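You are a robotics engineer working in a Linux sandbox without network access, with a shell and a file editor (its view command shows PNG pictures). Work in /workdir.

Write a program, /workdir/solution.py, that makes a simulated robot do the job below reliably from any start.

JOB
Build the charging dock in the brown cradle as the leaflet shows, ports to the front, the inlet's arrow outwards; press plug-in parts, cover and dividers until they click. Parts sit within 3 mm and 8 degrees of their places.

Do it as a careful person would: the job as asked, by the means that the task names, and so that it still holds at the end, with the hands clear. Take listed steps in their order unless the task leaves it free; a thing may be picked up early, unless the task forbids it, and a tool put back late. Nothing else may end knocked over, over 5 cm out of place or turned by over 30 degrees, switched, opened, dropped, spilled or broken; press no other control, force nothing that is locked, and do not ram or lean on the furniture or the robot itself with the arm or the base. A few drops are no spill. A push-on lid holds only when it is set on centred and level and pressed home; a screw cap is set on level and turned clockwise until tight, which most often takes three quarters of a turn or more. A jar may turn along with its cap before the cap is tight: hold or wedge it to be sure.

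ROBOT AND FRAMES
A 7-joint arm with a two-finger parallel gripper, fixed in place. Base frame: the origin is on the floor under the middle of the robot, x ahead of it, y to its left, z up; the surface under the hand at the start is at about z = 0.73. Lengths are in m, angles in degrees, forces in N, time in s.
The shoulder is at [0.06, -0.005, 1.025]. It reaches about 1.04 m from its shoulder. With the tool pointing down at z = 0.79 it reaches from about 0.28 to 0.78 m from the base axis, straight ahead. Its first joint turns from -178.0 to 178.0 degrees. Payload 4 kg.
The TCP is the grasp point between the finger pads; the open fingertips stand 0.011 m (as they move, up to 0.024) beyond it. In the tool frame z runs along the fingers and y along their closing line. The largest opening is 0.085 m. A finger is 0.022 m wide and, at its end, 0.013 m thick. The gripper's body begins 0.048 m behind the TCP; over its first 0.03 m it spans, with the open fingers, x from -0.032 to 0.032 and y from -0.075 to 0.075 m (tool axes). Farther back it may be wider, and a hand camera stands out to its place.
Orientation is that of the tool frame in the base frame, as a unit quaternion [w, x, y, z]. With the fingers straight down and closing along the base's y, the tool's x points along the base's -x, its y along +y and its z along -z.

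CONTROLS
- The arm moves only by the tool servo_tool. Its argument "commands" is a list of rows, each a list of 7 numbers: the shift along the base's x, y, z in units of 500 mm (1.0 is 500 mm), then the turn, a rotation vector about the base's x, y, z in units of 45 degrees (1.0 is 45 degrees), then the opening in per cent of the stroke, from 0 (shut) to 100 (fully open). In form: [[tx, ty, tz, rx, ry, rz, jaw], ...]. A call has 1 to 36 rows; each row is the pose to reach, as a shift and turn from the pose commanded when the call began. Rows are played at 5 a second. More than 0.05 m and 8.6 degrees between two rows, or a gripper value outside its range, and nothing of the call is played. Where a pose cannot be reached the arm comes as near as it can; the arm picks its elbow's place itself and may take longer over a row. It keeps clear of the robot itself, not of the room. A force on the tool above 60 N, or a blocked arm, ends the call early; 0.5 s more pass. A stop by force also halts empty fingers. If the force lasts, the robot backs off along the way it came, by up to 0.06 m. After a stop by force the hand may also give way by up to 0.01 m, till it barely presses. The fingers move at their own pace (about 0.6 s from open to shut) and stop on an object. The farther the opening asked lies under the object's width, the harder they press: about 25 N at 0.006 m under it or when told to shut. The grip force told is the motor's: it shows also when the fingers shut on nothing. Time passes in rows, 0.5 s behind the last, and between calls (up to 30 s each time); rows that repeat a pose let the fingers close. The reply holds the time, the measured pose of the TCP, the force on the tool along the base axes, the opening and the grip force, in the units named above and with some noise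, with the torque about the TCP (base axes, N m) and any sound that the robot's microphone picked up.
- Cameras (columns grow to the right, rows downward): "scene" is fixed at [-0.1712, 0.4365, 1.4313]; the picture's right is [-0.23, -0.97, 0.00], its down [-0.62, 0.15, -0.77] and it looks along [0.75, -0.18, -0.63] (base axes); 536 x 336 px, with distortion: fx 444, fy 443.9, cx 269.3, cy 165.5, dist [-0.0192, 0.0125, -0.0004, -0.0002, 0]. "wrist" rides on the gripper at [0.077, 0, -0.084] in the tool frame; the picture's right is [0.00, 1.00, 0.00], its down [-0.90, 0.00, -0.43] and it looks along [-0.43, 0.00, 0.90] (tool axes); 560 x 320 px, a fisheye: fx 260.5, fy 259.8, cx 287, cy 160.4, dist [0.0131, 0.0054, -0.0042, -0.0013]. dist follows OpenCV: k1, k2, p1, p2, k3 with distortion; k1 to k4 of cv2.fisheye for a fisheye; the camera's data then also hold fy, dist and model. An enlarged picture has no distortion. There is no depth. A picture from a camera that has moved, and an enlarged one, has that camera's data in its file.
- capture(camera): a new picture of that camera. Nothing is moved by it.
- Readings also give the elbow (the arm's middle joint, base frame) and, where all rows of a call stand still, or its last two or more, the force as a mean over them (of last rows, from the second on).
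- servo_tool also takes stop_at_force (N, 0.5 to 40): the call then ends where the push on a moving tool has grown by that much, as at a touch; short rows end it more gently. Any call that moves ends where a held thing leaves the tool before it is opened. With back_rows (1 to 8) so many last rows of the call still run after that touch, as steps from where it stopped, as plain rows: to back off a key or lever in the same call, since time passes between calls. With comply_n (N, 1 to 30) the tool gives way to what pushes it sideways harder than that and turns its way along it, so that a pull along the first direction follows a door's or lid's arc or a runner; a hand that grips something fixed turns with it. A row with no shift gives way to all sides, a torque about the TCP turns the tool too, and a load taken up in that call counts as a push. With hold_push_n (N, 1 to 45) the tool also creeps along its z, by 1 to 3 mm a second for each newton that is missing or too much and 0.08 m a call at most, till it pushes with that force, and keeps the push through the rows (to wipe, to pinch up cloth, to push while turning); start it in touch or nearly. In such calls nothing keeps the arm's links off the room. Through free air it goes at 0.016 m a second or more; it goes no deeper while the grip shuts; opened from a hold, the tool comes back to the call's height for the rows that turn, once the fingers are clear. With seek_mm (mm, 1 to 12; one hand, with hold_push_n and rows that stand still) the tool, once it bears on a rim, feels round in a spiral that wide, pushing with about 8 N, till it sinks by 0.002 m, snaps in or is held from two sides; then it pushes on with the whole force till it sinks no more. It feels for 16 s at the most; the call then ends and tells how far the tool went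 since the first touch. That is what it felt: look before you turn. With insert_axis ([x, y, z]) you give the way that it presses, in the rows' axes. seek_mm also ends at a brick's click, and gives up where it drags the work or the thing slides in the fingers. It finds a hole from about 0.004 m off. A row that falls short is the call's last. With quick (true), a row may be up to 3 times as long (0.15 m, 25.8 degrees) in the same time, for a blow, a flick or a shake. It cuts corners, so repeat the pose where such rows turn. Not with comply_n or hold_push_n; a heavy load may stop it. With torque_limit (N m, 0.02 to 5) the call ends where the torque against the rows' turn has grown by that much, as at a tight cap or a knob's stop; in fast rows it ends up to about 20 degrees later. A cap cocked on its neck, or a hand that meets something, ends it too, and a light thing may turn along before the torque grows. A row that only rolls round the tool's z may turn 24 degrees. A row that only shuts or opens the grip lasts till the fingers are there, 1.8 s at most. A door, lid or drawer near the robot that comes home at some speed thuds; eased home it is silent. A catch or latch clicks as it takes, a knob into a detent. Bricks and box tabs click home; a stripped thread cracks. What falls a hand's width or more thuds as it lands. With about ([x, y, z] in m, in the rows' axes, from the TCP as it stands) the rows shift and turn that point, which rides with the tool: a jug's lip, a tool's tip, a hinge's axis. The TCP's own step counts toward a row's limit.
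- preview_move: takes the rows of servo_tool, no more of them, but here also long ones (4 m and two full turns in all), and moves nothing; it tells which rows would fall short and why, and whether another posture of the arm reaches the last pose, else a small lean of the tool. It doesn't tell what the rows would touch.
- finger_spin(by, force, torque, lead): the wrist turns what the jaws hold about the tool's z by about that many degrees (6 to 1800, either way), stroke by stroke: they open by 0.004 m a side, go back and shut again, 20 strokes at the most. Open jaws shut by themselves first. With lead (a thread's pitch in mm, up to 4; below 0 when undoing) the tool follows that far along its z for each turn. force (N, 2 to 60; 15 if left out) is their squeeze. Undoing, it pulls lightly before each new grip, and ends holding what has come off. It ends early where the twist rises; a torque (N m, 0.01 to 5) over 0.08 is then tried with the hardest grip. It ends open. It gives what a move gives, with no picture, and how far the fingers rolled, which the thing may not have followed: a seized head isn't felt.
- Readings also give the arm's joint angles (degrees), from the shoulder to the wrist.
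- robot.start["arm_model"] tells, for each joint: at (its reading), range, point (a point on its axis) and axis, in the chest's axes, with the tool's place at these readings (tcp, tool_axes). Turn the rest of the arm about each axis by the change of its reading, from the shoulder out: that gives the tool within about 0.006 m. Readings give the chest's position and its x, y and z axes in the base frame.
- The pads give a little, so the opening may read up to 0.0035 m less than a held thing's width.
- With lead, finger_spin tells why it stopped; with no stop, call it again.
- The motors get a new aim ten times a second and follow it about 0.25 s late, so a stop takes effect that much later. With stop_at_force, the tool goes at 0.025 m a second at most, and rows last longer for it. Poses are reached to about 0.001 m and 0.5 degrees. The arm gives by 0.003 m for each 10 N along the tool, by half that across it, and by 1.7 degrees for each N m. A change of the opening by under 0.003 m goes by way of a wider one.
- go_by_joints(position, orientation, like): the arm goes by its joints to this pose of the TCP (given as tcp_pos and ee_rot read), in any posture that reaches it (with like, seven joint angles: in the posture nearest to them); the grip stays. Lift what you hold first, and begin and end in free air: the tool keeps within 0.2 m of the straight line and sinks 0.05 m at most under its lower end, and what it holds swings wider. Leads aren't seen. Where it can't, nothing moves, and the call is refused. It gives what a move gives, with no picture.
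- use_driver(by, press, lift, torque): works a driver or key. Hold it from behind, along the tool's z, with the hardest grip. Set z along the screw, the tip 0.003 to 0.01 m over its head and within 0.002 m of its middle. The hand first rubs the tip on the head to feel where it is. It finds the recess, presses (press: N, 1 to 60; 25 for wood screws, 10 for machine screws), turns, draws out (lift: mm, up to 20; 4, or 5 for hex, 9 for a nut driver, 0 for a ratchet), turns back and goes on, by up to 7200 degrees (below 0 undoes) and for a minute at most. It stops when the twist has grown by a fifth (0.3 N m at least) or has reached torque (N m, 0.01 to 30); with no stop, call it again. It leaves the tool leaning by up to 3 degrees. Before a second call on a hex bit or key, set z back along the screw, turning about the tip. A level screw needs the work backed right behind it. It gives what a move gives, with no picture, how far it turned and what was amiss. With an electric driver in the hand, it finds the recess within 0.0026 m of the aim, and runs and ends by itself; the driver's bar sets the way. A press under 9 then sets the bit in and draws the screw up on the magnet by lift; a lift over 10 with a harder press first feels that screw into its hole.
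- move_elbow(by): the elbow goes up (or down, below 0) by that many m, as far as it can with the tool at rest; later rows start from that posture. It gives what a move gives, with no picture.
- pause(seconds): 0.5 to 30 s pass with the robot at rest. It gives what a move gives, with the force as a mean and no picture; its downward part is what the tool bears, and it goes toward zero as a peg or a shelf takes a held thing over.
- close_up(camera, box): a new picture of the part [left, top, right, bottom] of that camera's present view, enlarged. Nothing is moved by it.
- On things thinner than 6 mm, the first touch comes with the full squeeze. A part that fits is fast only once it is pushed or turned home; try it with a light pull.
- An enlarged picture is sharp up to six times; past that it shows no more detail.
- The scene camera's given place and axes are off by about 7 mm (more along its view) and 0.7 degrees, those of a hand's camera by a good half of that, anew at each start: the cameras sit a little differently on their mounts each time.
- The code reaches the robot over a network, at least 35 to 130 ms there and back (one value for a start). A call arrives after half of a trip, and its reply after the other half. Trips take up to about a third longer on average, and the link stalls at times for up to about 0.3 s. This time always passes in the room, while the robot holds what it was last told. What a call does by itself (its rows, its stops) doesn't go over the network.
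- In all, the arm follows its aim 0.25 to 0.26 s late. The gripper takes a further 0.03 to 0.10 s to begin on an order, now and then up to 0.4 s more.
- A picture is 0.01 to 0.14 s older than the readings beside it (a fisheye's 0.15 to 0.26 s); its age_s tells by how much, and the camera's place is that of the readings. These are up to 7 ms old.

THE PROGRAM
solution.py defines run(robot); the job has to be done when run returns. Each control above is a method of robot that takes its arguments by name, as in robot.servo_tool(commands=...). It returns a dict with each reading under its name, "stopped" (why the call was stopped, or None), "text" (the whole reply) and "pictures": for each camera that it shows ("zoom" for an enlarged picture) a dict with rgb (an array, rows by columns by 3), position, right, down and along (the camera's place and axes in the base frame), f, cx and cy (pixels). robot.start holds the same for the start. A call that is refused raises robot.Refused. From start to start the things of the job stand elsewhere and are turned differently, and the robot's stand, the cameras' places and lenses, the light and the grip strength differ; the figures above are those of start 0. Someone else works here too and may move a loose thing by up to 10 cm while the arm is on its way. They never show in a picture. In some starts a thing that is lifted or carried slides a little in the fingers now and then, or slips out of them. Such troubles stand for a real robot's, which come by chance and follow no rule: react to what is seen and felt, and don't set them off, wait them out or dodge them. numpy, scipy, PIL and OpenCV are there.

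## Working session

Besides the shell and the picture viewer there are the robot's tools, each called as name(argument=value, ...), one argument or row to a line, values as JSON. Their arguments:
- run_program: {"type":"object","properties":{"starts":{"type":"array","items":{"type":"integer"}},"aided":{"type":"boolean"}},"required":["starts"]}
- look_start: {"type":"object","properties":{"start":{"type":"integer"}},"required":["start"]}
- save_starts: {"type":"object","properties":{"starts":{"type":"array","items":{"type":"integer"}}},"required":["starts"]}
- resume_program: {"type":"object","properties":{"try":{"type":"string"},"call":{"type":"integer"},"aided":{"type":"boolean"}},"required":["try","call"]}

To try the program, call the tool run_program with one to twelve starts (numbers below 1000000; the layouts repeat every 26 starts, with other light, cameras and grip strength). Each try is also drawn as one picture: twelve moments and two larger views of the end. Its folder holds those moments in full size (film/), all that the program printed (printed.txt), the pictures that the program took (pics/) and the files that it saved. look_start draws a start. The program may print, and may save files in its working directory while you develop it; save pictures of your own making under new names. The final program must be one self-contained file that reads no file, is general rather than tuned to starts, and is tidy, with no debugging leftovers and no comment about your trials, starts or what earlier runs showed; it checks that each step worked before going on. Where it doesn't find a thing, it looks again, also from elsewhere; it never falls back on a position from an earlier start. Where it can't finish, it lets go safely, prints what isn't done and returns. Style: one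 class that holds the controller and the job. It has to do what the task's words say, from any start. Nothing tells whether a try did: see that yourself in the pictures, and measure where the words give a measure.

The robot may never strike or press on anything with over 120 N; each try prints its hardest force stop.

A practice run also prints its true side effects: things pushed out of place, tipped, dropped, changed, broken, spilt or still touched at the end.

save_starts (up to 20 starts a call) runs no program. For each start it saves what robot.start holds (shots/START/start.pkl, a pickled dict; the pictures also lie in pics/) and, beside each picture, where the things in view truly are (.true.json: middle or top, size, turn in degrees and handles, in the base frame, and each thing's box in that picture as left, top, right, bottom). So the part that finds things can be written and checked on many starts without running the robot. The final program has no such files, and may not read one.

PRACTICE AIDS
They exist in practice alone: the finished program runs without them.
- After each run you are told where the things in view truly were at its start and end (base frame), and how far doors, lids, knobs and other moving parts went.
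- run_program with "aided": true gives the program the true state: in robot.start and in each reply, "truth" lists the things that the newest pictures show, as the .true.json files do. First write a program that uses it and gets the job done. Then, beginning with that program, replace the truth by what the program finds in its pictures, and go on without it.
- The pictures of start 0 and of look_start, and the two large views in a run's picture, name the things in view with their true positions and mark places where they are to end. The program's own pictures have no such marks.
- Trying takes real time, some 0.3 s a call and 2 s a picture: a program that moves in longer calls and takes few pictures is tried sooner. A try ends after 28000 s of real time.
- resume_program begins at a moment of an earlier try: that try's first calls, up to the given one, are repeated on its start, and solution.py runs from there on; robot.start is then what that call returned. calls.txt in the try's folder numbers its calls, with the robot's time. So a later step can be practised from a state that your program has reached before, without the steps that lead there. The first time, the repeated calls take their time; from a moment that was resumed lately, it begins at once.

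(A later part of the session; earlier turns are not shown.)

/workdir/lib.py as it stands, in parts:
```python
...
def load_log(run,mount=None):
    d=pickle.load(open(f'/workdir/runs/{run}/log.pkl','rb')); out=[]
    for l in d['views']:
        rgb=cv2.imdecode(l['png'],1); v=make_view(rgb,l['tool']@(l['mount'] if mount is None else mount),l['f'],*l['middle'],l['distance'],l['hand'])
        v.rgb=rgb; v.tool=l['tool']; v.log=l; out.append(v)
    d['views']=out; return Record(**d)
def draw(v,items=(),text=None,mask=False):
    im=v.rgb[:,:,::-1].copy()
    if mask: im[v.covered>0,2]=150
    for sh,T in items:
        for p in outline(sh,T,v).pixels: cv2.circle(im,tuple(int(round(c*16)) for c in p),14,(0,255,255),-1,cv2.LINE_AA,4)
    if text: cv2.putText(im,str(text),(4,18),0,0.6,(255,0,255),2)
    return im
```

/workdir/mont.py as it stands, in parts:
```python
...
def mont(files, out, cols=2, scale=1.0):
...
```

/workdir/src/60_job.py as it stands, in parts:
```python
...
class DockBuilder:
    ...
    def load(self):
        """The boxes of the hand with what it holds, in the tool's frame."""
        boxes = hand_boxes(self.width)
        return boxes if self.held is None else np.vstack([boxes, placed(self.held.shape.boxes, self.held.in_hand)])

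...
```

```bash
cd /workdir && cat src/35_find.py src/60_job.py lib.py dev/log.py dev/collect.py t5.py
```

```text
# ---------------------------------------------------------------- finding things in pictures

# Ranges of log(red / green), log(blue / green) and the log of the brightest channel.
COLOURS = dict(
    green=((-1.5, -0.22), (-0.55, -0.08), (2.5, 6)), brown=((0.27, 0.66), (-0.75, -0.2), (3.3, 6)),
    beige=((-0.05, 0.22), (-0.42, -0.1), (4.5, 6)), white=((-0.12, 0.15), (-0.2, 0.1), (5.0, 6)),
    grey=((-0.13, 0.16), (-0.16, 0.16), (4.2, 5.4)), dark=((-0.35, 0.6), (-0.45, 0.3), (0, 4.5)),
    blue=((-2, -0.15), (0.25, 2), (3, 6)), orange=((0.45, 1.3), (-3, -0.8), (3.8, 6)),
    red=((0.7, 3), (-0.5, 0.3), (3.3, 6)), yellow=((-0.05, 0.35), (-3, -0.7), (3.8, 6)),
    gold=((0.08, 0.4), (-0.9, -0.33), (4.6, 6)), teal=((-3, -0.55), (-0.15, 0.2), (3, 6)))


def colour_map(view, colour):
    """How far each pixel is of a colour, from 0 to 1."""
    if colour == 'fins':
        light = view.blurred[0].min(2)
        size = 2 * int(1.3 * view.f / view.distance) + 3
        thin = cv2.morphologyEx(light, cv2.MORPH_TOPHAT, np.ones((size, size)))
        stripes = np.clip((thin / (light + 20) - 0.15) / 0.15, 0, 1) * np.clip((light - 80) / 30, 0, 1)
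        return np.minimum(cv2.blur(stripes, (2 * size - 1,) * 2) * 3, 1)
    logs = np.log(view.blurred[0] + 2)
    share = 1.0
    for value, (low, high), soft in zip((logs[..., 0] - logs[..., 1], logs[..., 2] - logs[..., 1], logs.max(2)),
                                        COLOURS[colour], (0.08, 0.08, 0.25)):
        share = share * np.clip(np.minimum(value - low, high - value) / soft + 0.5, 0, 1)
    return share


def edge_map(view):
    """Edges as vectors of twice their angle, so that both senses of an edge look alike."""
    image = view.blurred[0]
    dx, dy = (cv2.Sobel(image, cv2.CV_32F, *order, scale=1 / 4) for order in ((1, 0), (0, 1)))
    vectors = np.dstack([(dx * dx - dy * dy).sum(2), 2 * (dx * dy).sum(2)])
    strength = np.sqrt(np.linalg.norm(vectors, axis=2)) / (np.linalg.norm(image, axis=2) + 60)
    share = np.clip((strength - 0.02) / 0.05, 0, 1) * np.minimum(strength / cv2.dilate(strength + 1e-6, np.ones((3, 3))), 1) ** 2
    return (unit(vectors) * share[..., None]).astype(np.float32)


def layer(view, name, blur=0.0):
    """A colour's map or the edges' map, blurred by about so many mm."""
    level = int(round(2 * np.log2(max(blur * view.f / view.distance, 1))))
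    if (name, level) not in view.layers:
        if level == 0:
            made = edge_map(view) if name == 'edges' else colour_map(view, name).astype(np.float32)
        else:
            sigma = 2 ** (level / 2)
            made = cv2.GaussianBlur(layer(view, name), (0, 0), sigma) * (np.hypot(1, sigma) if name == 'edges' else 1)
        view.layers[name, level] = made.astype(np.float32)
    return view.layers[name, level]


def likeness(shape, poses, views, blur):
    """How well the views' colours and edges agree with a shape at each of many poses."""
    R, at = poses[:, :3, :3].transpose(0, 2, 1), poses[:, None, :3, 3]
    some = slice(None, None, len(shape.points) // 70 + 1)
    spots, points, along = shape.spots @ R + at, shape.points[some] @ R + at, shape.along[some] @ R
    totals = np.zeros((4, len(poses)))
    for view in views:
        eye = (view.camera[:3, 3] - at) @ R.transpose(0, 2, 1)
        pixels, seen = open_to(view, spots)
        weight = seen * np.abs(shape.weights) * np.clip(4 * (unit(eye - shape.spots) * shape.normals).sum(2), 0, 1)
        for colour in set(shape.colours):
            these = shape.colours == colour
            value = sample(layer(view, colour, blur), pixels[:, these])
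            totals[0] += (np.where(shape.weights[these] > 0, value, 1 - value) * weight[:, these]).sum(1)
        totals[1] += weight.sum(1)
        pixels, seen = open_to(view, points)
        rays = eye - shape.points[some]
        seen &= ((rays * shape.faces[some, 0]).sum(2) > 0) | ((rays * shape.faces[some, 1]).sum(2) > 0)
        dx, dy = np.moveaxis(unit(project(view, points + along)[0] - pixels), 2, 0)
        edges = sample(layer(view, 'edges', blur), pixels)
        totals[2] += (np.minimum(edges[..., 0] * (dy * dy - dx * dx) - edges[..., 1] * 2 * dx * dy, 1) * seen).sum(1)
        totals[3] += seen.sum(1)
    return totals[0] / (totals[1] + 2) + totals[2] / (totals[3] + 10)


def climb(shape, poses, views, steps, keep, level=True):
    """Lets each pose climb by random steps to where it is most like the views; the best ones are returned first."""
    chance, poses = np.random.default_rng(0), np.array(poses)
    arm = np.linalg.norm(shape.size) / 2
    for step in steps:
        for size in (step, step / 2):
            twist = chance.normal(size=(len(poses), 14, 6)) * size * (1, 1, not level, not level, not level, 1)
            twist[:, 0] = 0
            tried = np.repeat(poses, 14, 0)
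            middles = tried[:, :3, :3] @ shape.middle + tried[:, :3, 3] + twist.reshape(-1, 6)[:, :3]
            tried[:, :3, :3] = Rotation.from_rotvec(twist.reshape(-1, 6)[:, 3:] / arm).as_matrix() @ tried[:, :3, :3]
            tried[:, :3, 3] = middles - tried[:, :3, :3] @ shape.middle
            scores = likeness(shape, tried, views, 0.6 * step).reshape(-1, 14)
            poses = tried.reshape(-1, 14, 4, 4)[np.arange(len(poses)), scores.argmax(1)]
        order = np.argsort(-scores.max(1))[:max(keep, len(poses) // 2)]
        poses = poses[order]
    return poses[:keep]


def peaks(views, colour, grid, size, screens=NO_BOXES, least=0.3):
    """The points of a level grid round which the views show a colour over about this size, the best first."""
    total, count = np.zeros((2,) + grid.shape[:2])
    for view in views:
        pixels, seen = open_to(view, grid)
        seen[seen] = ~hidden(grid[seen], view.camera[:3, 3], screens)
        total += sample(layer(view, colour, 1.5), pixels) * seen
        count += seen
    pitch = np.linalg.norm(grid[0, 1] - grid[0, 0])
    share = ndimage.gaussian_filter(total / np.maximum(count, 1), size / pitch / 3.5)
    found = (share >= ndimage.maximum_filter(share, int(size / pitch) | 1)) & (share > least)
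    return grid[found][np.argsort(-share[found])]


def level_grid(T, xs, ys, z, pitch):
    return apply(T, np.stack(np.meshgrid(np.arange(*xs, pitch), np.arange(*ys, pitch), [z]), -1)[:, :, 0])


# ---------------------------------------------------------------- the controller and the job

class Trouble(Exception):
    """A step did not go as planned; it may be tried anew."""


class DockBuilder:
    """Finds the parts, plans a grip for each and builds the dock in the leaflet's order. Units: mm, degrees, N."""

    def __init__(self, robot):
        self.robot = robot
        model = robot.start['arm_model']
        shoulder = np.add(robot.start['chest position'], (*model['point'][0][:2], model['point'][1][2]))
        self.arm = Record(shoulder=1000 * shoulder, limits=np.array(model['range']))
        self.lens = robot.start['pictures']['wrist']
        self.mount = CAMERA_ON_TOOL
        self.opening = STROKE
        self.bench = None
        self.things = []
        self.held = None
        self.note(robot.start)

    # ------------------------------------------------------------ moving

    def note(self, reply):
        """Takes in the readings of a reply."""
        w, x, y, z = reply['ee_rot']
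        self.tool = pose(1000 * np.array(reply['tcp_pos']), Rotation.from_quat([x, y, z, w]).as_matrix())
        self.joints = np.array(reply['joint angles'], float)
        self.width = 1000 * reply['width']
        self.force = np.array(reply['ft_force'], float)
        self.reply = reply
        return reply

    def play(self, rows, **options):
        """Plays rows of (shift, turn, opening)."""
        commands = [[*map(float, np.divide(shift, 500)), *map(float, np.divide(spin, 45)),
                     float(np.clip(100 * opening / STROKE, 0, 100))] for shift, spin, opening in rows]
        return self.note(self.robot.servo_tool(commands=commands, **options))

    def move(self, goal, speed=100, **options):
        """Goes straight to a pose, easing in at the end; returns whether nothing stopped it."""
        shift, spin = goal[:3, 3] - self.tool[:3, 3], rotation_vector(goal[:3, :3] @ self.tool[:3, :3].T)
        count = int(np.clip(np.ceil(max(np.linalg.norm(shift) / (0.2 * speed), np.linalg.norm(spin) / 5)), 1, 34))
        shares = [(i + 0.8) / count for i in range(count)] + [1]
        return not self.play([(shift * s, spin * s, self.opening) for s in shares], **options)['stopped']

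    def settle(self):
        self.note(self.robot.pause(seconds=0.5))

    def set_opening(self, opening):
        self.opening = float(np.clip(opening, 0, STROKE))
        self.play([(np.zeros(3), np.zeros(3), self.opening)])

    def obstacles(self, *but):
        """The boxes of the furniture and of all things that are not in the hand, leaving out some."""
        return np.vstack([placed(np.vstack([TABLE, FURNITURE]), self.bench), self.boxes_of_things(*but)])

    def boxes_of_things(self, *but):
        return np.vstack([NO_BOXES] + [placed(t.shape.boxes, t.pose) for t in self.things
                                       if t.pose is not None and not any(t is o for o in (self.held, *but))])

    def load(self):
        """The boxes of the hand with what it holds, in the tool's frame."""
        boxes = hand_boxes(self.width)
        return boxes if self.held is None else np.vstack([boxes, placed(self.held.shape.boxes, self.held.in_hand)])

    def route(self, goal, joints):
        """The legs, as (pose, joint angles), of a clear way by the joints to a pose; None if there is none."""
        load, around = self.load(), self.obstacles()
        start, end = (self.tool, self.joints), (goal, joints)

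        def clear(first, second):
            errors = [T[:3, 3] - tool_at(self.arm, q)[:3, 3] for T, q in (first, second)]
            for s in np.linspace(0, 1, int(np.abs(second[1] - first[1]).max() / 2.5) + 4)[1:]:
                T = shifted(tool_at(self.arm, first[1] + s * (second[1] - first[1])), errors[0] + s * (errors[1] - errors[0]))
                away = min(np.linalg.norm(T[:3, 3] - e[:3, 3]) + 2 * angle_between(T, e) for e in (self.tool, goal))
                if gap(placed(load, T), around) < min(15, away / 4):
                    return False
            return True

        def raised(q, by, joint):
            q = q + by * (np.eye(7)[joint] * np.sign(q[joint]) - np.eye(7)[1])
            q = np.clip(q, self.arm.limits[:, 0] + 4, self.arm.limits[:, 1] - 4)
            return tool_at(self.arm, q), q

        ways = [[]]
        for by, joint in itertools.product((6, 12, 20, 30), (3, 5)):
            ways += [[raised(self.joints + s * (joints - self.joints), by, joint)] for s in (0.5, 0.1, 0.9)]
            ways += [[raised(self.joints, by, joint), raised(joints, by, joint)]]
        for way in ways:
            stops = [start, *way, end]
            if all(clear(a, b) for a, b in zip(stops, stops[1:])):
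                return stops[1:]
        return None

    def travel(self, goal, then=()):
        """Goes to a pose through free air, in a posture that also suits the poses that follow it."""
        q, strain = postures(self.arm, [goal, *then])
        jumps = np.abs(np.diff(q, axis=0)).max(2).sum(0) if len(then) else 0
        cost = strain.max(0) + np.abs(q[0] - self.joints).max(1) / 150 + jumps / 60
        cost = np.where(np.isfinite(cost), cost, 100 + strain[0])
        for choice in np.argsort(cost)[:3]:
            legs = self.route(goal, q[0, choice]) if np.isfinite(cost[choice]) else None
            try:
                for T, joints in legs or ():
                    x, y, z, w = Rotation.from_matrix(T[:3, :3]).as_quat().tolist()
                    reply = self.note(self.robot.go_by_joints(
                        position=(T[:3, 3] / 1000).tolist(), orientation=[w, x, y, z], like=joints.tolist()))
                    if reply['stopped']:
                        raise Trouble('the arm was stopped on its way: ' + reply['stopped'])
            except self.robot.Refused as refusal:
                print('The arm refused a way:', refusal)
                continue
            if legs:
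                return
        raise Trouble('there is no clear way for the arm')

    # ------------------------------------------------------------ looking

    def snap(self, point, size):
        """An enlarged picture from the hand, of a field of about this size round a point."""
        local = apply(inverse(self.tool @ self.mount), point)
        distance, lens = np.linalg.norm(local), self.lens
        middle = (lens['cx'], lens['cy']) + lens['f'] * np.arccos(local[2] / distance) * unit(local[:2])
        limit = np.array(lens['rgb'].shape[1::-1])
        half = np.clip(lens['f'] * np.arctan(size / 2 / distance), 40, limit.min() / 2)
        middle = np.clip(middle, half, limit - half)
        picture = self.robot.close_up(camera='wrist', box=[*map(float, middle - half), *map(float, middle + half)])
        picture = picture['pictures']['zoom']
        tool = pose(self.tool[:3, 3], camera_of(picture)[:3, :3] @ CAMERA_ON_TOOL[:3, :3].T)
        hand = np.vstack([grown(finger_boxes(self.width), 1.0 if self.held else 3.0), PALM[:2]])
        view = make_view(picture['rgb'], tool @ self.mount, picture['f'], picture['cx'], picture['cy'], distance,
                         placed(hand, inverse(self.mount)))
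        view.tool = tool
        return view

    def look(self, points, size, distance, slant=20, unlike=(), but=(), room=20):
        """Goes to where the hand's camera has a clear view of some points, unlike other views, and takes a picture."""
        points = np.reshape(points, (-1, 3))
        middle, load, around = points.mean(0), self.load(), self.obstacles(*but)
        options = np.array(list(itertools.product(range(0, 360, 20), (3, 15, 27, 40, 52), (8, 20), (1, 1.3))))
        tools = np.array([outlook(middle, h, s, distance * far, up) for h, s, up, far in options])
        eyes = tools[:, :3, :3] @ CAMERA_ON_TOOL[:3, 3] + tools[:, :3, 3]
        q, strain = postures(self.arm, tools)
        cost = (strain + np.abs(q - self.joints).max(2) / 100).min(1)
        cost += np.abs(options[:, 1] - slant) / 15 + options[:, 2] / 20 + 4 * options[:, 3]
        for view in unlike:
            apart = np.degrees(np.arccos(np.clip(unit(eyes - middle) @ unit(view.camera[:3, 3] - middle), -1, 1)))
            turned = np.array([angle_between(T, view.tool) for T in tools])
            cost += np.maximum(40 - apart, 0) / 4 + np.maximum(80 - turned, 0) / 30
        usable = []
        for i in np.argsort(cost):
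            if np.isinf(cost[i]) or len(usable) > 2 and cost[i] > sorted(usable)[2][0]:
                break
            if gap(placed(load, tools[i]), self.obstacles(), room + 1) > room:
                usable.append((cost[i] + 8 * hidden(points, eyes[i], around).mean(), i))
        for _, i in sorted(usable)[:3]:
            try:
                self.travel(tools[i])
                self.settle()
                return self.snap(middle, size)
            except Trouble as trouble:
                print('Looking from elsewhere:', trouble)
        raise Trouble('there is no place to look from')

    def find_bench(self):
        """The cradle's rough pose, from the fixed camera."""
        rows, columns = self.robot.start['pictures']['scene']['rgb'].shape[:2]
        picture = self.robot.close_up(camera='scene', box=[0, 0, columns, rows])['pictures']['zoom']
        views = [make_view(picture['rgb'], camera_of(picture), picture['f'], picture['cx'], picture['cy'], 1000)]
        seeds = peaks(views, 'brown', level_grid(np.eye(4), (-900, 1000), (-1000, 1000), TABLE_HEIGHT + 12, 8), 70, least=0.2)
        starts = [flat(x, y, TABLE_HEIGHT, yaw) for x, y, _ in seeds[:5] for yaw in range(0, 360, 20)]
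        best = climb(BENCH, starts, views, (30, 15, 8, 4), 1) if starts else None
        return best[0] if starts and likeness(BENCH, best, views, 3)[0] > 0.85 else None

    def survey(self):
        """Pictures of the whole work area, each part of it from two sides."""
        middles = apply(self.bench, STATIONS)
        first = [self.look(m + (0, 0, 10), 280, 260, slant=10, room=40) for m in middles]
        return first + [self.look(m + (0, 0, 10), 280, 260, slant=33, unlike=[v], room=40)
                        for m, v in zip(middles[::-1], first[::-1])]
import pickle,json,glob,time,sys,os
for _f in sorted(glob.glob('/workdir/src/*.py')): exec(compile(open(_f).read(),_f,'exec'))
from mont import mont
np.set_printoptions(suppress=True,linewidth=170,precision=2)
def true_cradle(s):
    w=[x for x in json.load(open(f'/workdir/shots/{s%26}/pics/000_scene.true.json'))['things'] if x['name']=='insulating wall'][0]
    return flat(w['centre'][0]*1000,w['centre'][1]*1000,730,w['yaw'])@flat(204.35,100.9)
def load_log(run,mount=None):
    d=pickle.load(open(f'/workdir/runs/{run}/log.pkl','rb')); out=[]
    for l in d['views']:
        rgb=cv2.imdecode(l['png'],1); v=make_view(rgb,l['tool']@(l['mount'] if mount is None else mount),l['f'],*l['middle'],l['distance'],l['hand'])
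        v.rgb=rgb; v.tool=l['tool']; v.log=l; out.append(v)
    d['views']=out; return Record(**d)
def draw(v,items=(),text=None,mask=False):
    im=v.rgb[:,:,::-1].copy()
    if mask: im[v.covered>0,2]=150
    for sh,T in items:
        for p in outline(sh,T,v).pixels: cv2.circle(im,tuple(int(round(c*16)) for c in p),14,(0,255,255),-1,cv2.LINE_AA,4)
    if text: cv2.putText(im,str(text),(4,18),0,0.6,(255,0,255),2)
    return im


import pickle, time
_LOG = []
_snap = DockBuilder.snap
_make_view = make_view
def make_view(rgb, *a, **k):
    v = _make_view(rgb, *a, **k); v.rgb = rgb; v.hand = a[5] if len(a) > 5 else NO_BOXES
    return v
def _snap2(self, point, size):
    v = _snap(self, point, size)
    _LOG.append(dict(png=cv2.imencode('.png', v.rgb)[1], tool=v.tool, mount=self.mount, f=v.f, middle=v.middle, distance=v.distance, hand=v.hand,
                     width=self.width, point=point, size=size, joints=self.joints, t=self.reply['t'], tag=getattr(self, 'tag', None)))
    v.number = len(_LOG) - 1
    return v
DockBuilder.snap = _snap2
def _save(**k):
    pickle.dump(dict(views=_LOG, **k), open('log.pkl', 'wb'))


def run(robot):
    t0 = time.time(); b = DockBuilder(robot)
    b.bench = b.find_bench()
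    for kind, T in (('cradle', b.bench), ('tray', b.bench @ TRAY_BY_CRADLE)):
        b.things.append(Record(kind=kind, shape=SHAPES[kind], pose=T))
    rough = b.bench; touch = []; creep = []
    def settle():
        p = b.tool[:3, 3]; b.note(robot.pause(seconds=0.5)); creep.append(np.linalg.norm(p - b.tool[:3, 3]))
    b.settle = settle
    try:
        V = b.survey()
        for t in b.things: t.pose = climb(t.shape, [t.pose] * 3, V, (20, 10, 5, 2.5), 1)[0]
        b.mount = calibrate(b.things, V, b.mount, (8, 6, 4, 3, 2, 1.2, 0.8)); b.bench = b.things[0].pose
        print('z', b.bench[2, 3], np.round(creep, 1))
        P = apply(b.bench, (-110, -110, 14))
        for h in (35, 145, 10, 170):
            for slant, dist in ((58, 230),):
                T = outlook(P, yaw_of(b.bench) + h, slant, dist, 12)
                if np.isfinite(strain_of(b.arm, T)[0]):
                    try: b.travel(T); b.settle(); b.snap(P, 240)
                    except Trouble as e: print(e)
        b.tag = 'touch'
        for P in (apply(b.bench, (0, -38, 16)),):
            R = pointing(yaw_of(b.bench) - 90, 0); T = pose(P + (0, 0, 24.2 + 12), R)
            b.travel(shifted(T, (0, 0, 70))); b.settle(); b.snap(apply(b.tool, (0, 0, 10)), 130); b.set_opening(0); b.settle()
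            b.snap(apply(b.tool, (0, 0, 20)), 50)
            b.move(T, 50); b.settle(); b.snap(P, 150)
            b.move(shifted(T, (0, 0, -20)), 6, stop_at_force=3); print('touch', b.tool[2, 3] - 24.2 - 16, b.force); b.settle(); touch.append(b.tool[2, 3] - 40.2)
            print('touch', b.tool[2, 3] - 24.2 - 16, b.force); b.move(shifted(T, (0, 0, 60)))
    finally:
        _save(bench=rough, touch=touch)
from lib import *
RUNS={0:'009_start0',1:'009_start1',18:'009_start18',**{s:'010_start%d'%s for s in (2,3,4,7,10,11,12,14,16,19)}}
LEVEL=(20,20,0.01,0.01,0.01,10)
if __name__=='__main__':
  out={}
  for s,run in RUNS.items():
    d=load_log(run); V=d.views[:12]; t0=time.time()
    things=[]
    for kind,T in (('cradle',d.bench),('tray',d.bench@TRAY_BY_CRADLE)):
        T=climb(SHAPES[kind],[T]*6,V,(20,10,5,2.5),1)[0]; things.append(Record(kind=kind,shape=SHAPES[kind],pose=T))
    t1=time.time()
    m=calibrate(things,V,CAMERA_ON_TOOL,(8,6,4,3,2,1.2,0.8))
    e=inverse(CAMERA_ON_TOOL)@m; c=inverse(true_cradle(s))@things[0].pose; t=inverse(things[0].pose)@things[1].pose
    print(s,e[:3,3],rotation_vector(e[:3,:3]),'cradle',c[:3,3],'%.1f'%yaw_of(c),'tray',t[:2,3],'%.2f'%yaw_of(t),np.array([support(x.shape,x.pose,V) for x in things]),'%.1f %.1f'%(t1-t0,time.time()-t1))
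    out[s]=(m,things)
  pickle.dump(out,open('tmp/calib.pkl','wb'))
```

```bash
cd /workdir && cat lay.py; python3 lay.py 0 | head -60; cat mont.py; ls runs; python3 -c "
import json
d=json.load(open('shots/0/pics/000_scene.true.json'))
print(d.keys())
for t in d['things']: print(t)
"
```

```text
import json,glob,numpy as np,pickle
for s in range(20):
    t=json.load(open(f'/workdir/shots/{s}/pics/000_scene.true.json'))['things']
    w=json.load(open(f'/workdir/shots/{s}/pics/000_wrist.true.json'))['things']
    d={(x['name'],tuple(x['centre'])):x for x in t+w}
    wall=[x for x in d.values() if x['name']=='insulating wall'][0]
    a=np.radians(wall['yaw']); R=np.array([[np.cos(a),-np.sin(a)],[np.sin(a),np.cos(a)]]); o=np.array(wall['centre'][:2])
    st=pickle.load(open(f'shots/{s}/start.pkl','rb'))
    print('start',s,len(d),'wall',wall['centre'],wall['yaw'],'robot at',(R.T@(np.array([.06,0])-o)).round(3),'shoulder z',st['chest position'], 'tcp',st['tcp_pos'],st['ee_rot'])
    out=[]
    for x in d.values():
        p=R.T@(np.array(x['centre'][:2])-o)*1000
        r=np.hypot(x['centre'][0]-.06,x['centre'][1])
        if x['name']=='insulating wall': continue
        out.append('%s(%d,%d,%d y%d t%d r%.2f)'%(x['name'].replace(' port module','').replace('dock ','').replace('teal ','').replace('main ','').replace('mains ','').replace('small ','').replace(' carrier','').replace('heat ',''),p[0],p[1],round(x['centre'][2]*1000-730),(x['yaw']-wall['yaw']+180)%360-180,x['tilt'],r))
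    print('   ',' '.join(out))
start 0 16 wall [0.403, 0.423, 0.751] -45.0 robot at [ 0.057 -0.542] shoulder z [0.0001, 0.0002, 1.0247] tcp [0.5153, 0.1726, 1.0015] [0.0, 0.0, 1.0, 0.0]
    case(-34,99,8 y0 t0 r0.65) board(485,86,9 y-59 t0 r0.76) inlet(-118,31,13 y-98 t0 r0.60) fan(191,113,23 y-35 t0 r0.67) fuse(-72,221,12 y-73 t0 r0.77) sink(316,26,13 y-37 t0 r0.63) sink(188,-115,13 y-21 t0 r0.45) blue(241,-89,12 y136 t23 r0.49) orange(26,-114,13 y-49 t1 r0.43) blue(318,-82,8 y79 t90 r0.53) blue(354,84,7 y-175 t78 r0.69) orange(397,56,13 y34 t1 r0.69) cover(445,-46,18 y178 t0 r0.63) divider(94,0,35 y0 t0 r0.54) divider(141,0,35 y0 t0 r0.55)
start 1 16 wall [0.706, 0.092, 0.751] -135.0 robot at [ 0.522 -0.392] shoulder z [0.0001, 0.0001, 1.0247] tcp [0.3617, 0.2853, 1.0112] [0.0, 0.0, 1.0, 0.0]
    case(-24,100,8 y-4 t0 r0.73) board(475,96,9 y91 t0 r0.49) inlet(-137,-1,13 y-120 t0 r0.77) fan(152,-115,15 y-95 t0 r0.46) fuse(-91,-13,12 y-32 t0 r0.72) sink(-110,-76,13 y148 t0 r0.71) sink(240,-104,13 y121 t0 r0.40) blue(-45,9,22 y177 t16 r0.70) orange(183,109,21 y-150 t1 r0.61) blue(-58,258,8 y-114 t90 r0.87) blue(-89,24,13 y56 t12 r0.74) orange(-55,-120,13 y120 t1 r0.64) cover(444,-35,18 y0 t0 r0.36) divider(94,0,35 y0 t0 r0.58) divider(141,0,35 y0 t0 r0.55)
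start 2 16 wall [0.403, 0.423, 0.751] -45.0 robot at [ 0.057 -0.542] shoulder z [0.0001, 0.0, 1.0248] tcp [0.5101, 0.0149, 1.0678] [0.001, 0.001, 1.0, 0.0]
    case(-41,107,8 y-4 t0 r0.66) board(485,135,9 y84 t0 r0.80) inlet(-116,19,13 y-134 t0 r0.59) fan(-111,-70,15 y-57 t0 r0.50) fuse(156,120,21 y90 t1 r0.67) sink(-147,-28,13 y-148 t0 r0.55) sink(197,-106,13 y-46 t0 r0.46) blue(33,-49,21 y-180 t4 r0.49) orange(101,-122,13 y155 t1 r0.42) blue(312,-32,8 y107 t90 r0.57) blue(162,90,15 y-148 t78 r0.64) orange(306,-109,13 y-120 t1 r0.50) cover(440,-43,18 y152 t0 r0.63) divider(94,0,35 y0 t0 r0.54) divider(141,0,35 y0 t0 r0.55)
start 3 16 wall [0.403, 0.352, 0.751] -45.0 robot at [ 0.006 -0.491] shoulder z [0.0003, -0.0001, 1.0248] tcp [0.4595, -0.0133, 1.0264] [0.0, 0.0, 1.0, 0.0]
    case(-54,103,8 y3 t0 r0.60) board(466,69,9 y-39 t0 r0.73) inlet(-125,-10,13 y169 t0 r0.50) fan(-29,268,15 y166 t0 r0.76) fuse(142,116,20 y-23 t0 r0.62) sink(108,-117,13 y108 t0 r0.39) sink(-102,-111,13 y137 t0 r0.40) blue(204,-102,7 y141 t78 r0.44) orange(30,-109,13 y170 t1 r0.38) blue(-117,45,8 y157 t90 r0.55) blue(-22,41,8 y88 t90 r0.53) orange(288,-74,9 y62 t90 r0.50) cover(444,-59,18 y-173 t0 r0.62) divider(94,0,35 y0 t0 r0.50) divider(141,0,35 y0 t0 r0.51)
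start 4 16 wall [0.332, 0.493, 0.751] -45.0 robot at [ 0.156 -0.541] shoulder z [0.0, -0.0001, 1.0249] tcp [0.1363, 0.4521, 1.0387] [0.0, 0.0, 1.0, 0.001]
    case(-37,96,8 y-4 t0 r0.67) board(482,150,9 y117 t0 r0.76) inlet(-55,210,13 y-84 t0 r0.78) fan(53,-98,15 y-91 t0 r0.45) fuse(-19,-101,12 y7 t0 r0.47) sink(-89,-111,13 y123 t0 r0.49) sink(-123,-26,13 y-52 t0 r0.59) blue(252,108,16 y172 t90 r0.66) orange(116,-91,13 y-58 t1 r0.45) blue(149,82,21 y71 t1 r0.62) blue(282,-76,9 y-76 t59 r0.48) orange(341,-99,13 y-70 t1 r0.48) cover(421,-2,18 y-154 t0 r0.60) divider(94,0,35 y0 t0 r0.55) divider(140,0,35 y0 t0 r0.54)
start 5 16 wall [0.262, 0.494, 0.751] -45.0 robot at [ 0.206 -0.492] shoulder z [-0.0, 0.0, 1.0249] tcp [0.5406, 0.055, 0.9757] [0.0, 0.0, 1.0, 0.0]
    case(-32,100,8 y2 t0 r0.64) board(446,43,9 y-9 t0 r0.59) inlet(-5,46,13 y-90 t0 r0.58) fan(347,-1,15 y156 t0 r0.51) fuse(-21,-118,12 y-24 t0 r0.44) sink(39,-117,13 y-86 t0 r0.41) sink(-50,157,13 y80 t0 r0.70) blue(125,82,16 y-132 t90 r0.58) orange(89,-107,13 y65 t1 r0.40) blue(169,-103,8 y143 t90 r0.39) blue(234,-94,8 y123 t90 r0.40) orange(380,128,13 y170 t1 r0.64) cover(383,-84,18 y175 t0 r0.44) divider(94,0,35 y0 t0 r0.50) divider(140,0,35 y0 t0 r0.50)
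start 6 16 wall [0.191, 0.635, 0.751] -45.0 robot at [ 0.356 -0.542] shoulder z [0.0003, 0.0, 1.0248] tcp [-0.0848, 0.3662, 1.0442] [0.0, 0.0, 1.0, 0.0]
    case(-43,102,8 y-2 t0 r0.76) board(466,70,9 y25 t0 r0.62) inlet(-67,202,13 y172 t0 r0.86) fan(159,-102,15 y153 t0 r0.48) fuse(-113,14,12 y-13 t0 r0.73) sink(-52,-123,13 y-15 t0 r0.59) sink(301,42,13 y118 t0 r0.59) blue(-118,-52,8 y34 t90 r0.68) orange(424,-86,8 y-75 t90 r0.46) blue(380,-100,7 y104 t78 r0.44) blue(354,48,8 y140 t90 r0.59) orange(367,114,13 y100 t1 r0.66) cover(379,-27,18 y0 t0 r0.51) divider(94,0,35 y0 t0 r0.60) divider(141,0,35 y0 t0 r0.58)
start 7 16 wall [0.114, 0.527, 0.751] 1.0 robot at [-0.063 -0.526] shoulder z [-0.0002, -0.0002, 1.0248] tcp [0.3446, 0.3744, 1.0257] [0.0, 0.0, 1.0, 0.0]
    case(-9,108,8 y1 t0 r0.64) board(507,142,9 y80 t0 r0.88) inlet(-57,202,13 y60 t0 r0.73) fan(181,93,23 y-42 t0 r0.67) fuse(-115,14,12 y145 t0 r0.54) sink(7,-115,13 y128 t0 r0.42) sink(98,101,7 y10 t90 r0.65) blue(-105,-47,7 y69 t78 r0.48) orange(-56,49,13 y150 t1 r0.58) blue(335,-54,8 y154 t90 r0.62) blue(467,-68,8 y94 t90 r0.70) orange(416,80,13 y77 t1 r0.77) cover(403,-12,18 y-2 t0 r0.69) divider(94,0,35 y0 t0 r0.55) divider(141,0,35 y0 t0 r0.56)
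start 8 16 wall [0.474, 0.281, 0.751] -45.0 robot at [-0.094 -0.491] shoulder z [-0.0001, 0.0001, 1.0248] tcp [0.2529, 0.384, 1.0081] [0.0, 0.0, 1.0, 0.0]
    case(-33,101,8 y2 t0 r0.60) board(462,113,9 y176 t0 r0.82) inlet(-132,0,13 y144 t0 r0.49) fan(220,94,23 y80 t0 r0.67) fuse(113,-92,12 y29 t0 r0.45) sink(77,-110,13 y17 t0 r0.42) sink(155,-103,13 y11 t0 r0.46) blue(57,52,8 y178 t90 r0.56) orange(408,33,13 y6 t0 r0.73) blue(-46,-100,8 y173 t90 r0.39) blue(-42,53,9 y129 t90 r0.55) orange(297,-17,13 y-18 t0 r0.61) cover(440,-31,18 y-4 t0 r0.70) divider(93,0,35 y0 t0 r0.53) divider(140,0,35 y0 t0 r0.55)
start 9 16 wall [0.416, 0.409, 0.751] -45.0 robot at [ 0.037 -0.541] shoulder z [-0.0001, 0.0, 1.0249] tcp [0.4586, 0.0298, 1.0261] [0.0, 0.0, 1.0, 0.0]
    case(-54,99,8 y-1 t0 r0.65) board(495,68,9 y-91 t0 r0.76) inlet(-46,0,23 y0 t0 r0.55) fan(168,91,23 y54 t0 r0.65) fuse(-56,161,12 y-42 t0 r0.71) sink(118,-111,13 y29 t0 r0.44) sink(-123,15,13 y-13 t0 r0.58) blue(331,54,7 y-42 t78 r0.66) orange(215,102,21 y-97 t1 r0.67) blue(260,98,15 y-32 t78 r0.68) blue(-140,-81,7 y-36 t78 r0.49) orange(395,85,13 y-122 t1 r0.72) cover(432,-53,18 y-8 t0 r0.63) divider(94,0,35 y0 t0 r0.54) divider(141,1,35 y0 t0 r0.55)
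start 10 16 wall [0.332, 0.493, 0.751] -45.0 robot at [ 0.156 -0.541] shoulder z [-0.0002, 0.0002, 1.0248] tcp [0.4836, 0.128, 1.0685] [0.001, 0.001, 1.0, 0.001]
    case(-34,102,8 y1 t0 r0.67) board(429,82,9 y-58 t0 r0.68) inlet(-46,239,13 y-142 t0 r0.81) fan(273,-118,15 y-96 t0 r0.44) fuse(-110,-8,12 y88 t0 r0.60) sink(149,-119,13 y-110 t0 r0.42) sink(91,-113,13 y-51 t0 r0.43) blue(243,106,15 y-87 t78 r0.65) orange(215,106,15 y-106 t80 r0.65) blue(-106,-99,8 y29 t90 r0.51) blue(18,-94,8 y174 t90 r0.47) orange(260,44,8 y-100 t90 r0.59) cover(417,-48,18 y9 t0 r0.56) divider(94,0,35 y0 t0 r0.55) divider(140,0,35 y0 t0 r0.54)
start 11 16 wall [0.191, 0.635, 0.751] -45.0 robot at [ 0.356 -0.542] shoulder z [-0.0001, 0.0, 1.025] tcp [-0.0286, 0.4856, 1.0099] [0.0, 0.0, 1.0, 0.0]
    case(-50,98,8 y9 t0 r0.76) board(480,161,9 y-57 t0 r0.71) inlet(-114,-18,13 y-177 t0 r0.70) fan(94,-104,15 y118 t0 r0.51) fuse(120,117,16 y-87 t63 r0.70) sink(219,113,21 y-43 t0 r0.67) sink(-102,-58,13 y-140 t0 r0.67) blue(198,-102,8 y179 t90 r0.47) orange(155,-115,13 y8 t1 r0.47) blue(137,100,15 y-56 t78 r0.68) blue(342,-81,7 y-123 t78 r0.46) orange(-9,-105,13 y-85 t1 r0.57) cover(403,-16,18 y-7 t0 r0.53) divider(94,0,35 y0 t0 r0.60) divider(141,0,35 y0 t0 r0.58)
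start 12 16 wall [0.474, 0.281, 0.751] -45.0 robot at [-0.094 -0.491] shoulder z [0.0, -0.0001, 1.0248] tcp [0.2924, 0.3551, 1.05] [0.0, 0.0, 1.0, 0.0]
    case(-33,101,8 y2 t0 r0.60) board(469,45,9 y-1 t0 r0.78) inlet(137,44,13 y-89 t0 r0.58) fan(-9,48,15 y86 t0 r0.55) fuse(239,84,20 y-29 t0 r0.67) sink(-72,-95,13 y55 t0 r0.40) sink(-35,156,13 y24 t0 r0.65) blue(137,-111,7 y-30 t78 r0.44) orange(173,43,9 y0 t43 r0.60) blue(279,-108,7 y40 t78 r0.54) blue(39,-97,7 y9 t78 r0.42) orange(293,10,13 y-109 t1 r0.63) cover(399,-55,18 y3 t0 r0.66) divider(93,0,35 y0 t0 r0.53) divider(140,0,35 y0 t0 r0.55)
start 13 16 wall [0.12, 0.635, 0.751] -45.0 robot at [ 0.407 -0.491] shoulder z [0.0, -0.0001, 1.0246] tcp [0.302, 0.3465, 1.0074] [0.0, 0.0, 1.0, 0.0]
    case(-31,96,8 y1 t0 r0.73) board(432,161,9 y90 t0 r0.65) inlet(-113,7,13 y82 t0 r0.72) fan(84,106,15 y176 t0 r0.68) fuse(188,83,20 y96 t0 r0.62) sink(299,-106,13 y-32 t0 r0.40) sink(320,47,13 y106 t0 r0.55) blue(-3,-99,8 y171 t90 r0.57) orange(217,118,21 y-102 t1 r0.64) blue(318,-18,7 y129 t78 r0.48) blue(358,86,7 y77 t78 r0.58) orange(405,15,13 y75 t1 r0.51) cover(446,-66,18 y-171 t0 r0.43) divider(94,0,35 y0 t0 r0.58) divider(141,0,35 y0 t0 r0.56)
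start 14 16 wall [0.332, 0.423, 0.751] -45.0 robot at [ 0.107 -0.491] shoulder z [0.0001, -0.0, 1.0249] tcp [0.1465, 0.4359, 1.0598] [0.0, 0.0, 1.0, 0.0]
    case(-22,110,8 y1 t0 r0.62) board(417,70,9 y-157 t0 r0.64) inlet(-149,-4,13 y78 t0 r0.55) fan(-110,35,15 y171 t0 r0.57) fuse(37,-106,5 y2 t90 r0.39) sink(-108,-101,13 y93 t0 r0.45) sink(158,98,21 y171 t0 r0.59) blue(335,-80,7 y113 t78 r0.47) blue(234,-105,7 y64 t78 r0.41) blue(-7,45,9 y-3 t52 r0.55) orange(545,-56,13 y-74 t1 r0.62) cover(418,-22,18 y0 t0 r0.56) divider(94,0,35 y0 t0 r0.49) divider(141,0,35 y0 t0 r0.49) divider(188,0,35 y0 t0 r0.50)
start 15 16 wall [0.491, 0.275, 0.751] -45.0 robot at [-0.11  -0.499] shoulder z [0.0001, 0.0001, 1.0247] tcp [0.4768, -0.1029, 1.0457] [0.0, 0.0, 1.0, 0.0]
    case(-62,105,8 y2 t0 r0.61) board(398,62,9 y-176 t0 r0.76) inlet(-111,-67,13 y131 t0 r0.43) fan(108,103,23 y-38 t0 r0.64) fuse(-22,-101,12 y175 t0 r0.41) sink(271,-113,13 y129 t0 r0.54) sink(209,97,21 y-11 t0 r0.68) blue(390,-97,7 y-62 t78 r0.64) orange(106,-115,13 y41 t1 r0.44) blue(209,-97,7 y109 t78 r0.51) blue(-146,-10,7 y-116 t78 r0.49) orange(294,-55,13 y148 t1 r0.60) cover(434,-28,18 y-1 t0 r0.72) divider(93,0,35 y0 t0 r0.54) divider(140,0,35 y0 t0 r0.56)
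start 16 16 wall [0.474, 0.281, 0.751] -45.0 robot at [-0.094 -0.491] shoulder z [0.0002, 0.0001, 1.0247] tcp [0.4319, 0.158, 1.0495] [0.0, 0.0, 1.0, 0.0]
    case(-28,87,8 y-174 t0 r0.58) board(452,135,9 y89 t0 r0.83) inlet(-60,170,13 y137 t0 r0.66) fan(-142,12,15 y-24 t0 r0.51) fuse(10,-106,12 y165 t0 r0.40) sink(-103,5,13 y-118 t0 r0.50) sink(210,-117,13 y85 t0 r0.48) blue(161,114,16 y-118 t90 r0.66) orange(60,-99,13 y50 t1 r0.42) blue(361,44,8 y-142 t90 r0.70) blue(-113,-61,7 y-117 t78 r0.43) orange(272,-101,13 y170 t1 r0.54) cover(410,-53,18 y-169 t0 r0.67) divider(93,0,35 y0 t0 r0.53) divider(140,0,35 y0 t0 r0.55)
start 17 16 wall [0.588, 0.204, 0.751] -89.0 robot at [ 0.195 -0.531] shoulder z [0.0002, -0.0, 1.0247] tcp [0.3574, 0.2876, 0.999] [0.0, 0.0, 1.0, 0.0]
    case(-39,104,8 y5 t0 r0.68) board(400,103,9 y-13 t0 r0.67) inlet(-81,223,13 y112 t0 r0.80) fan(323,18,15 y-33 t0 r0.56) fuse(-129,-93,12 y42 t0 r0.54) sink(59,-107,13 y-160 t0 r0.45) sink(-123,1,13 y-166 t0 r0.62) blue(-50,-120,8 y-14 t90 r0.48) orange(190,-124,13 y-123 t1 r0.41) blue(347,-110,7 y-104 t78 r0.45) blue(-120,-43,7 y-168 t78 r0.58) orange(367,36,13 y-98 t1 r0.59) cover(393,-56,18 y-2 t0 r0.51) divider(94,0,35 y0 t0 r0.54) divider(141,0,35 y0 t0 r0.53)
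start 18 16 wall [0.171, 0.541, 0.751] -1.0 robot at [-0.102 -0.543] shoulder z [-0.0001, -0.0, 1.0248] tcp [0.2259, 0.3974, 1.0637] [0.0, 0.0, 1.0, 0.0]
    case(-21,89,8 y5 t0 r0.64) board(511,-11,9 y-103 t0 r0.81) inlet(-120,20,13 y164 t0 r0.56) fan(96,97,15 y-169 t0 r0.67) fuse(206,-109,12 y-82 t0 r0.53) sink(183,100,21 y96 t0 r0.70) sink(69,-126,13 y122 t0 r0.45) blue(278,-114,7 y10 t78 r0.57) orange(453,116,13 y168 t1 r0.86) blue(-104,-57,7 y99 t78 r0.49) blue(19,-124,7 y-54 t78 r0.44) orange(217,86,21 y-160 t1 r0.71) cover(375,-37,18 y116 t0 r0.70) divider(94,-1,35 y0 t0 r0.58) divider(141,-1,35 y0 t0 r0.59)
start 19 16 wall [0.403, 0.423, 0.751] -45.0 robot at [ 0.057 -0.542] shoulder z [0.0001, 0.0002, 1.0248] tcp [0.4424, -0.1251, 1.0722] [0.0, 0.0, 1.0, 0.0]
    case(-28,103,8 y-2 t0 r0.65) board(481,136,9 y-105 t0 r0.80) inlet(-112,-13,13 y-109 t0 r0.55) fan(204,-119,15 y56 t0 r0.45) fuse(-106,-105,12 y-108 t0 r0.47) sink(-113,-65,13 y27 t0 r0.51) sink(-85,160,13 y10 t0 r0.72) blue(337,60,8 y-126 t90 r0.66) orange(134,-123,13 y-10 t1 r0.43) blue(231,40,8 y90 t90 r0.61) blue(289,4,8 y91 t90 r0.59) orange(202,107,15 y-14 t79 r0.67) cover(447,-53,18 y146 t0 r0.63) divider(94,0,35 y0 t0 r0.54) divider(141,0,35 y0 t0 r0.55)
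import sys, cv2, numpy as np
def mont(files, out, cols=2, scale=1.0):
    ims=[cv2.imread(f) if isinstance(f,str) else f for f in files]
    ims=[cv2.resize(i,None,fx=scale,fy=scale,interpolation=cv2.INTER_CUBIC if scale>1 else cv2.INTER_AREA) for i in ims]
    h=max(i.shape[0] for i in ims); w=max(i.shape[1] for i in ims)
    rows=(len(ims)+cols-1)//cols
    M=np.zeros((rows*h,cols*w,3),np.uint8)
    for k,i in enumerate(ims):
        M[k//cols*h:k//cols*h+i.shape[0],k%cols*w:k%cols*w+i.shape[1]]=i
    cv2.imwrite(out,M)
if __name__=='__main__':
    mont(sys.argv[4:],sys.argv[1],int(sys.argv[2]),float(sys.argv[3]))
002_start1
003_start0
004_start0
005_start0
007_start0
008_start0
009_start0
009_start1
009_start18
010_start10
010_start11
010_start12
010_start14
010_start16
010_start19
010_start2
010_start3
010_start4
010_start7
011_start1
011_start11
011_start16
011_start5
dict_keys(['time_s', 'things'])
{'name': 'dock case', 'centre': [0.449, 0.518, 0.738], 'size': [0.188, 0.058, 0.017], 'yaw': -45.0, 'tilt': 0, 'foot_top_z': [0.73, 0.747], 'box': [108, 212, 195, 290]}
{'name': 'main board', 'centre': [0.808, 0.141, 0.739], 'size': [0.13, 0.046, 0.018], 'yaw': -104.0, 'tilt': 0, 'foot_top_z': [0.73, 0.748], 'box': [263, 118, 311, 132]}
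{'name': 'mains inlet', 'centre': [0.342, 0.529, 0.743], 'size': [0.019, 0.024, 0.026], 'yaw': -143.0, 'tilt': 0, 'foot_top_z': [0.73, 0.756], 'box': [141, 280, 160, 302]}
{'name': 'insulating wall', 'centre': [0.403, 0.423, 0.751], 'size': [0.003, 0.046, 0.033], 'yaw': -45.0, 'tilt': 0, 'foot_top_z': [0.735, 0.768], 'box': [194, 241, 214, 259]}
{'name': 'small fan', 'centre': [0.619, 0.368, 0.753], 'size': [0.01, 0.03, 0.03], 'yaw': -80.0, 'tilt': 0, 'foot_top_z': [0.738, 0.768], 'box': [210, 168, 219, 186]}
{'name': 'fuse carrier', 'centre': [0.508, 0.631, 0.742], 'size': [0.022, 0.011, 0.025], 'yaw': -118.0, 'tilt': 0, 'foot_top_z': [0.73, 0.755], 'box': [89, 228, 103, 240]}
{'name': 'heat sink', 'centre': [0.646, 0.218, 0.743], 'size': [0.018, 0.014, 0.027], 'yaw': -82.0, 'tilt': 0, 'foot_top_z': [0.73, 0.757], 'box': [270, 156, 279, 170]}
{'name': 'heat sink', 'centre': [0.455, 0.208, 0.743], 'size': [0.018, 0.014, 0.027], 'yaw': -66.0, 'tilt': 0, 'foot_top_z': [0.73, 0.757], 'box': [296, 209, 308, 225]}
{'name': 'blue port module', 'centre': [0.51, 0.189, 0.742], 'size': [0.018, 0.016, 0.026], 'yaw': 91.0, 'tilt': 23, 'foot_top_z': [0.727, 0.758], 'box': [298, 192, 308, 205]}
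{'name': 'orange port module', 'centre': [0.341, 0.323, 0.743], 'size': [0.018, 0.016, 0.026], 'yaw': -94.0, 'tilt': 1, 'foot_top_z': [0.73, 0.756], 'box': [256, 262, 267, 275]}
{'name': 'blue port module', 'centre': [0.57, 0.14, 0.738], 'size': [0.018, 0.016, 0.026], 'yaw': 34.0, 'tilt': 90, 'foot_top_z': [0.73, 0.746], 'box': [309, 174, 321, 185]}
{'name': 'blue port module', 'centre': [0.714, 0.232, 0.737], 'size': [0.018, 0.016, 0.026], 'yaw': 140.0, 'tilt': 78, 'foot_top_z': [0.727, 0.748], 'box': [257, 144, 268, 155]}
{'name': 'orange port module', 'centre': [0.724, 0.182, 0.743], 'size': [0.018, 0.016, 0.026], 'yaw': -11.0, 'tilt': 1, 'foot_top_z': [0.73, 0.756], 'box': [278, 137, 283, 149]}
{'name': 'dock cover', 'centre': [0.685, 0.075, 0.748], 'size': [0.188, 0.058, 0.036], 'yaw': 133.0, 'tilt': 0, 'foot_top_z': [0.73, 0.766], 'box': [296, 119, 352, 173]}
{'name': 'teal divider', 'centre': [0.47, 0.356, 0.765], 'size': [0.005, 0.046, 0.054], 'yaw': -45.0, 'tilt': 0, 'foot_top_z': [0.738, 0.792], 'box': [221, 205, 242, 229]}
{'name': 'teal divider', 'centre': [0.503, 0.323, 0.765], 'size': [0.005, 0.046, 0.054], 'yaw': -45.0, 'tilt': 0, 'foot_top_z': [0.738, 0.792], 'box': [234, 191, 254, 215]}
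```

View /workdir/start0/pics/000_scene.png

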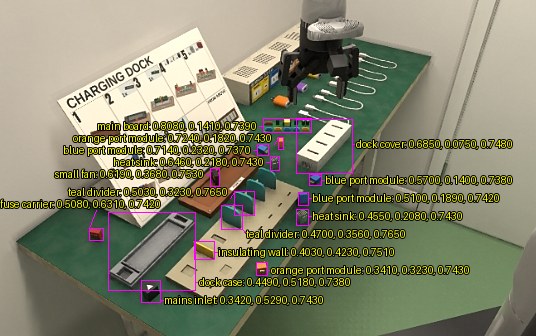

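```bash
cd /workdir && cat > t7.py <<'E'
from lib import *
d=load_log(sys.argv[1]); V=d.views[:12]
print([(v.rgb.shape,round(v.f),round(v.distance)) for v in V[:3]])
mont([draw(v,text=i) for i,v in enumerate(V)],'tmp/a.png',4,0.8)
E
python3 t7.py 010_start12
```

```text
[((560, 560, 3), 452, 261), ((560, 560, 3), 450, 260), ((560, 560, 3), 450, 260)]
```

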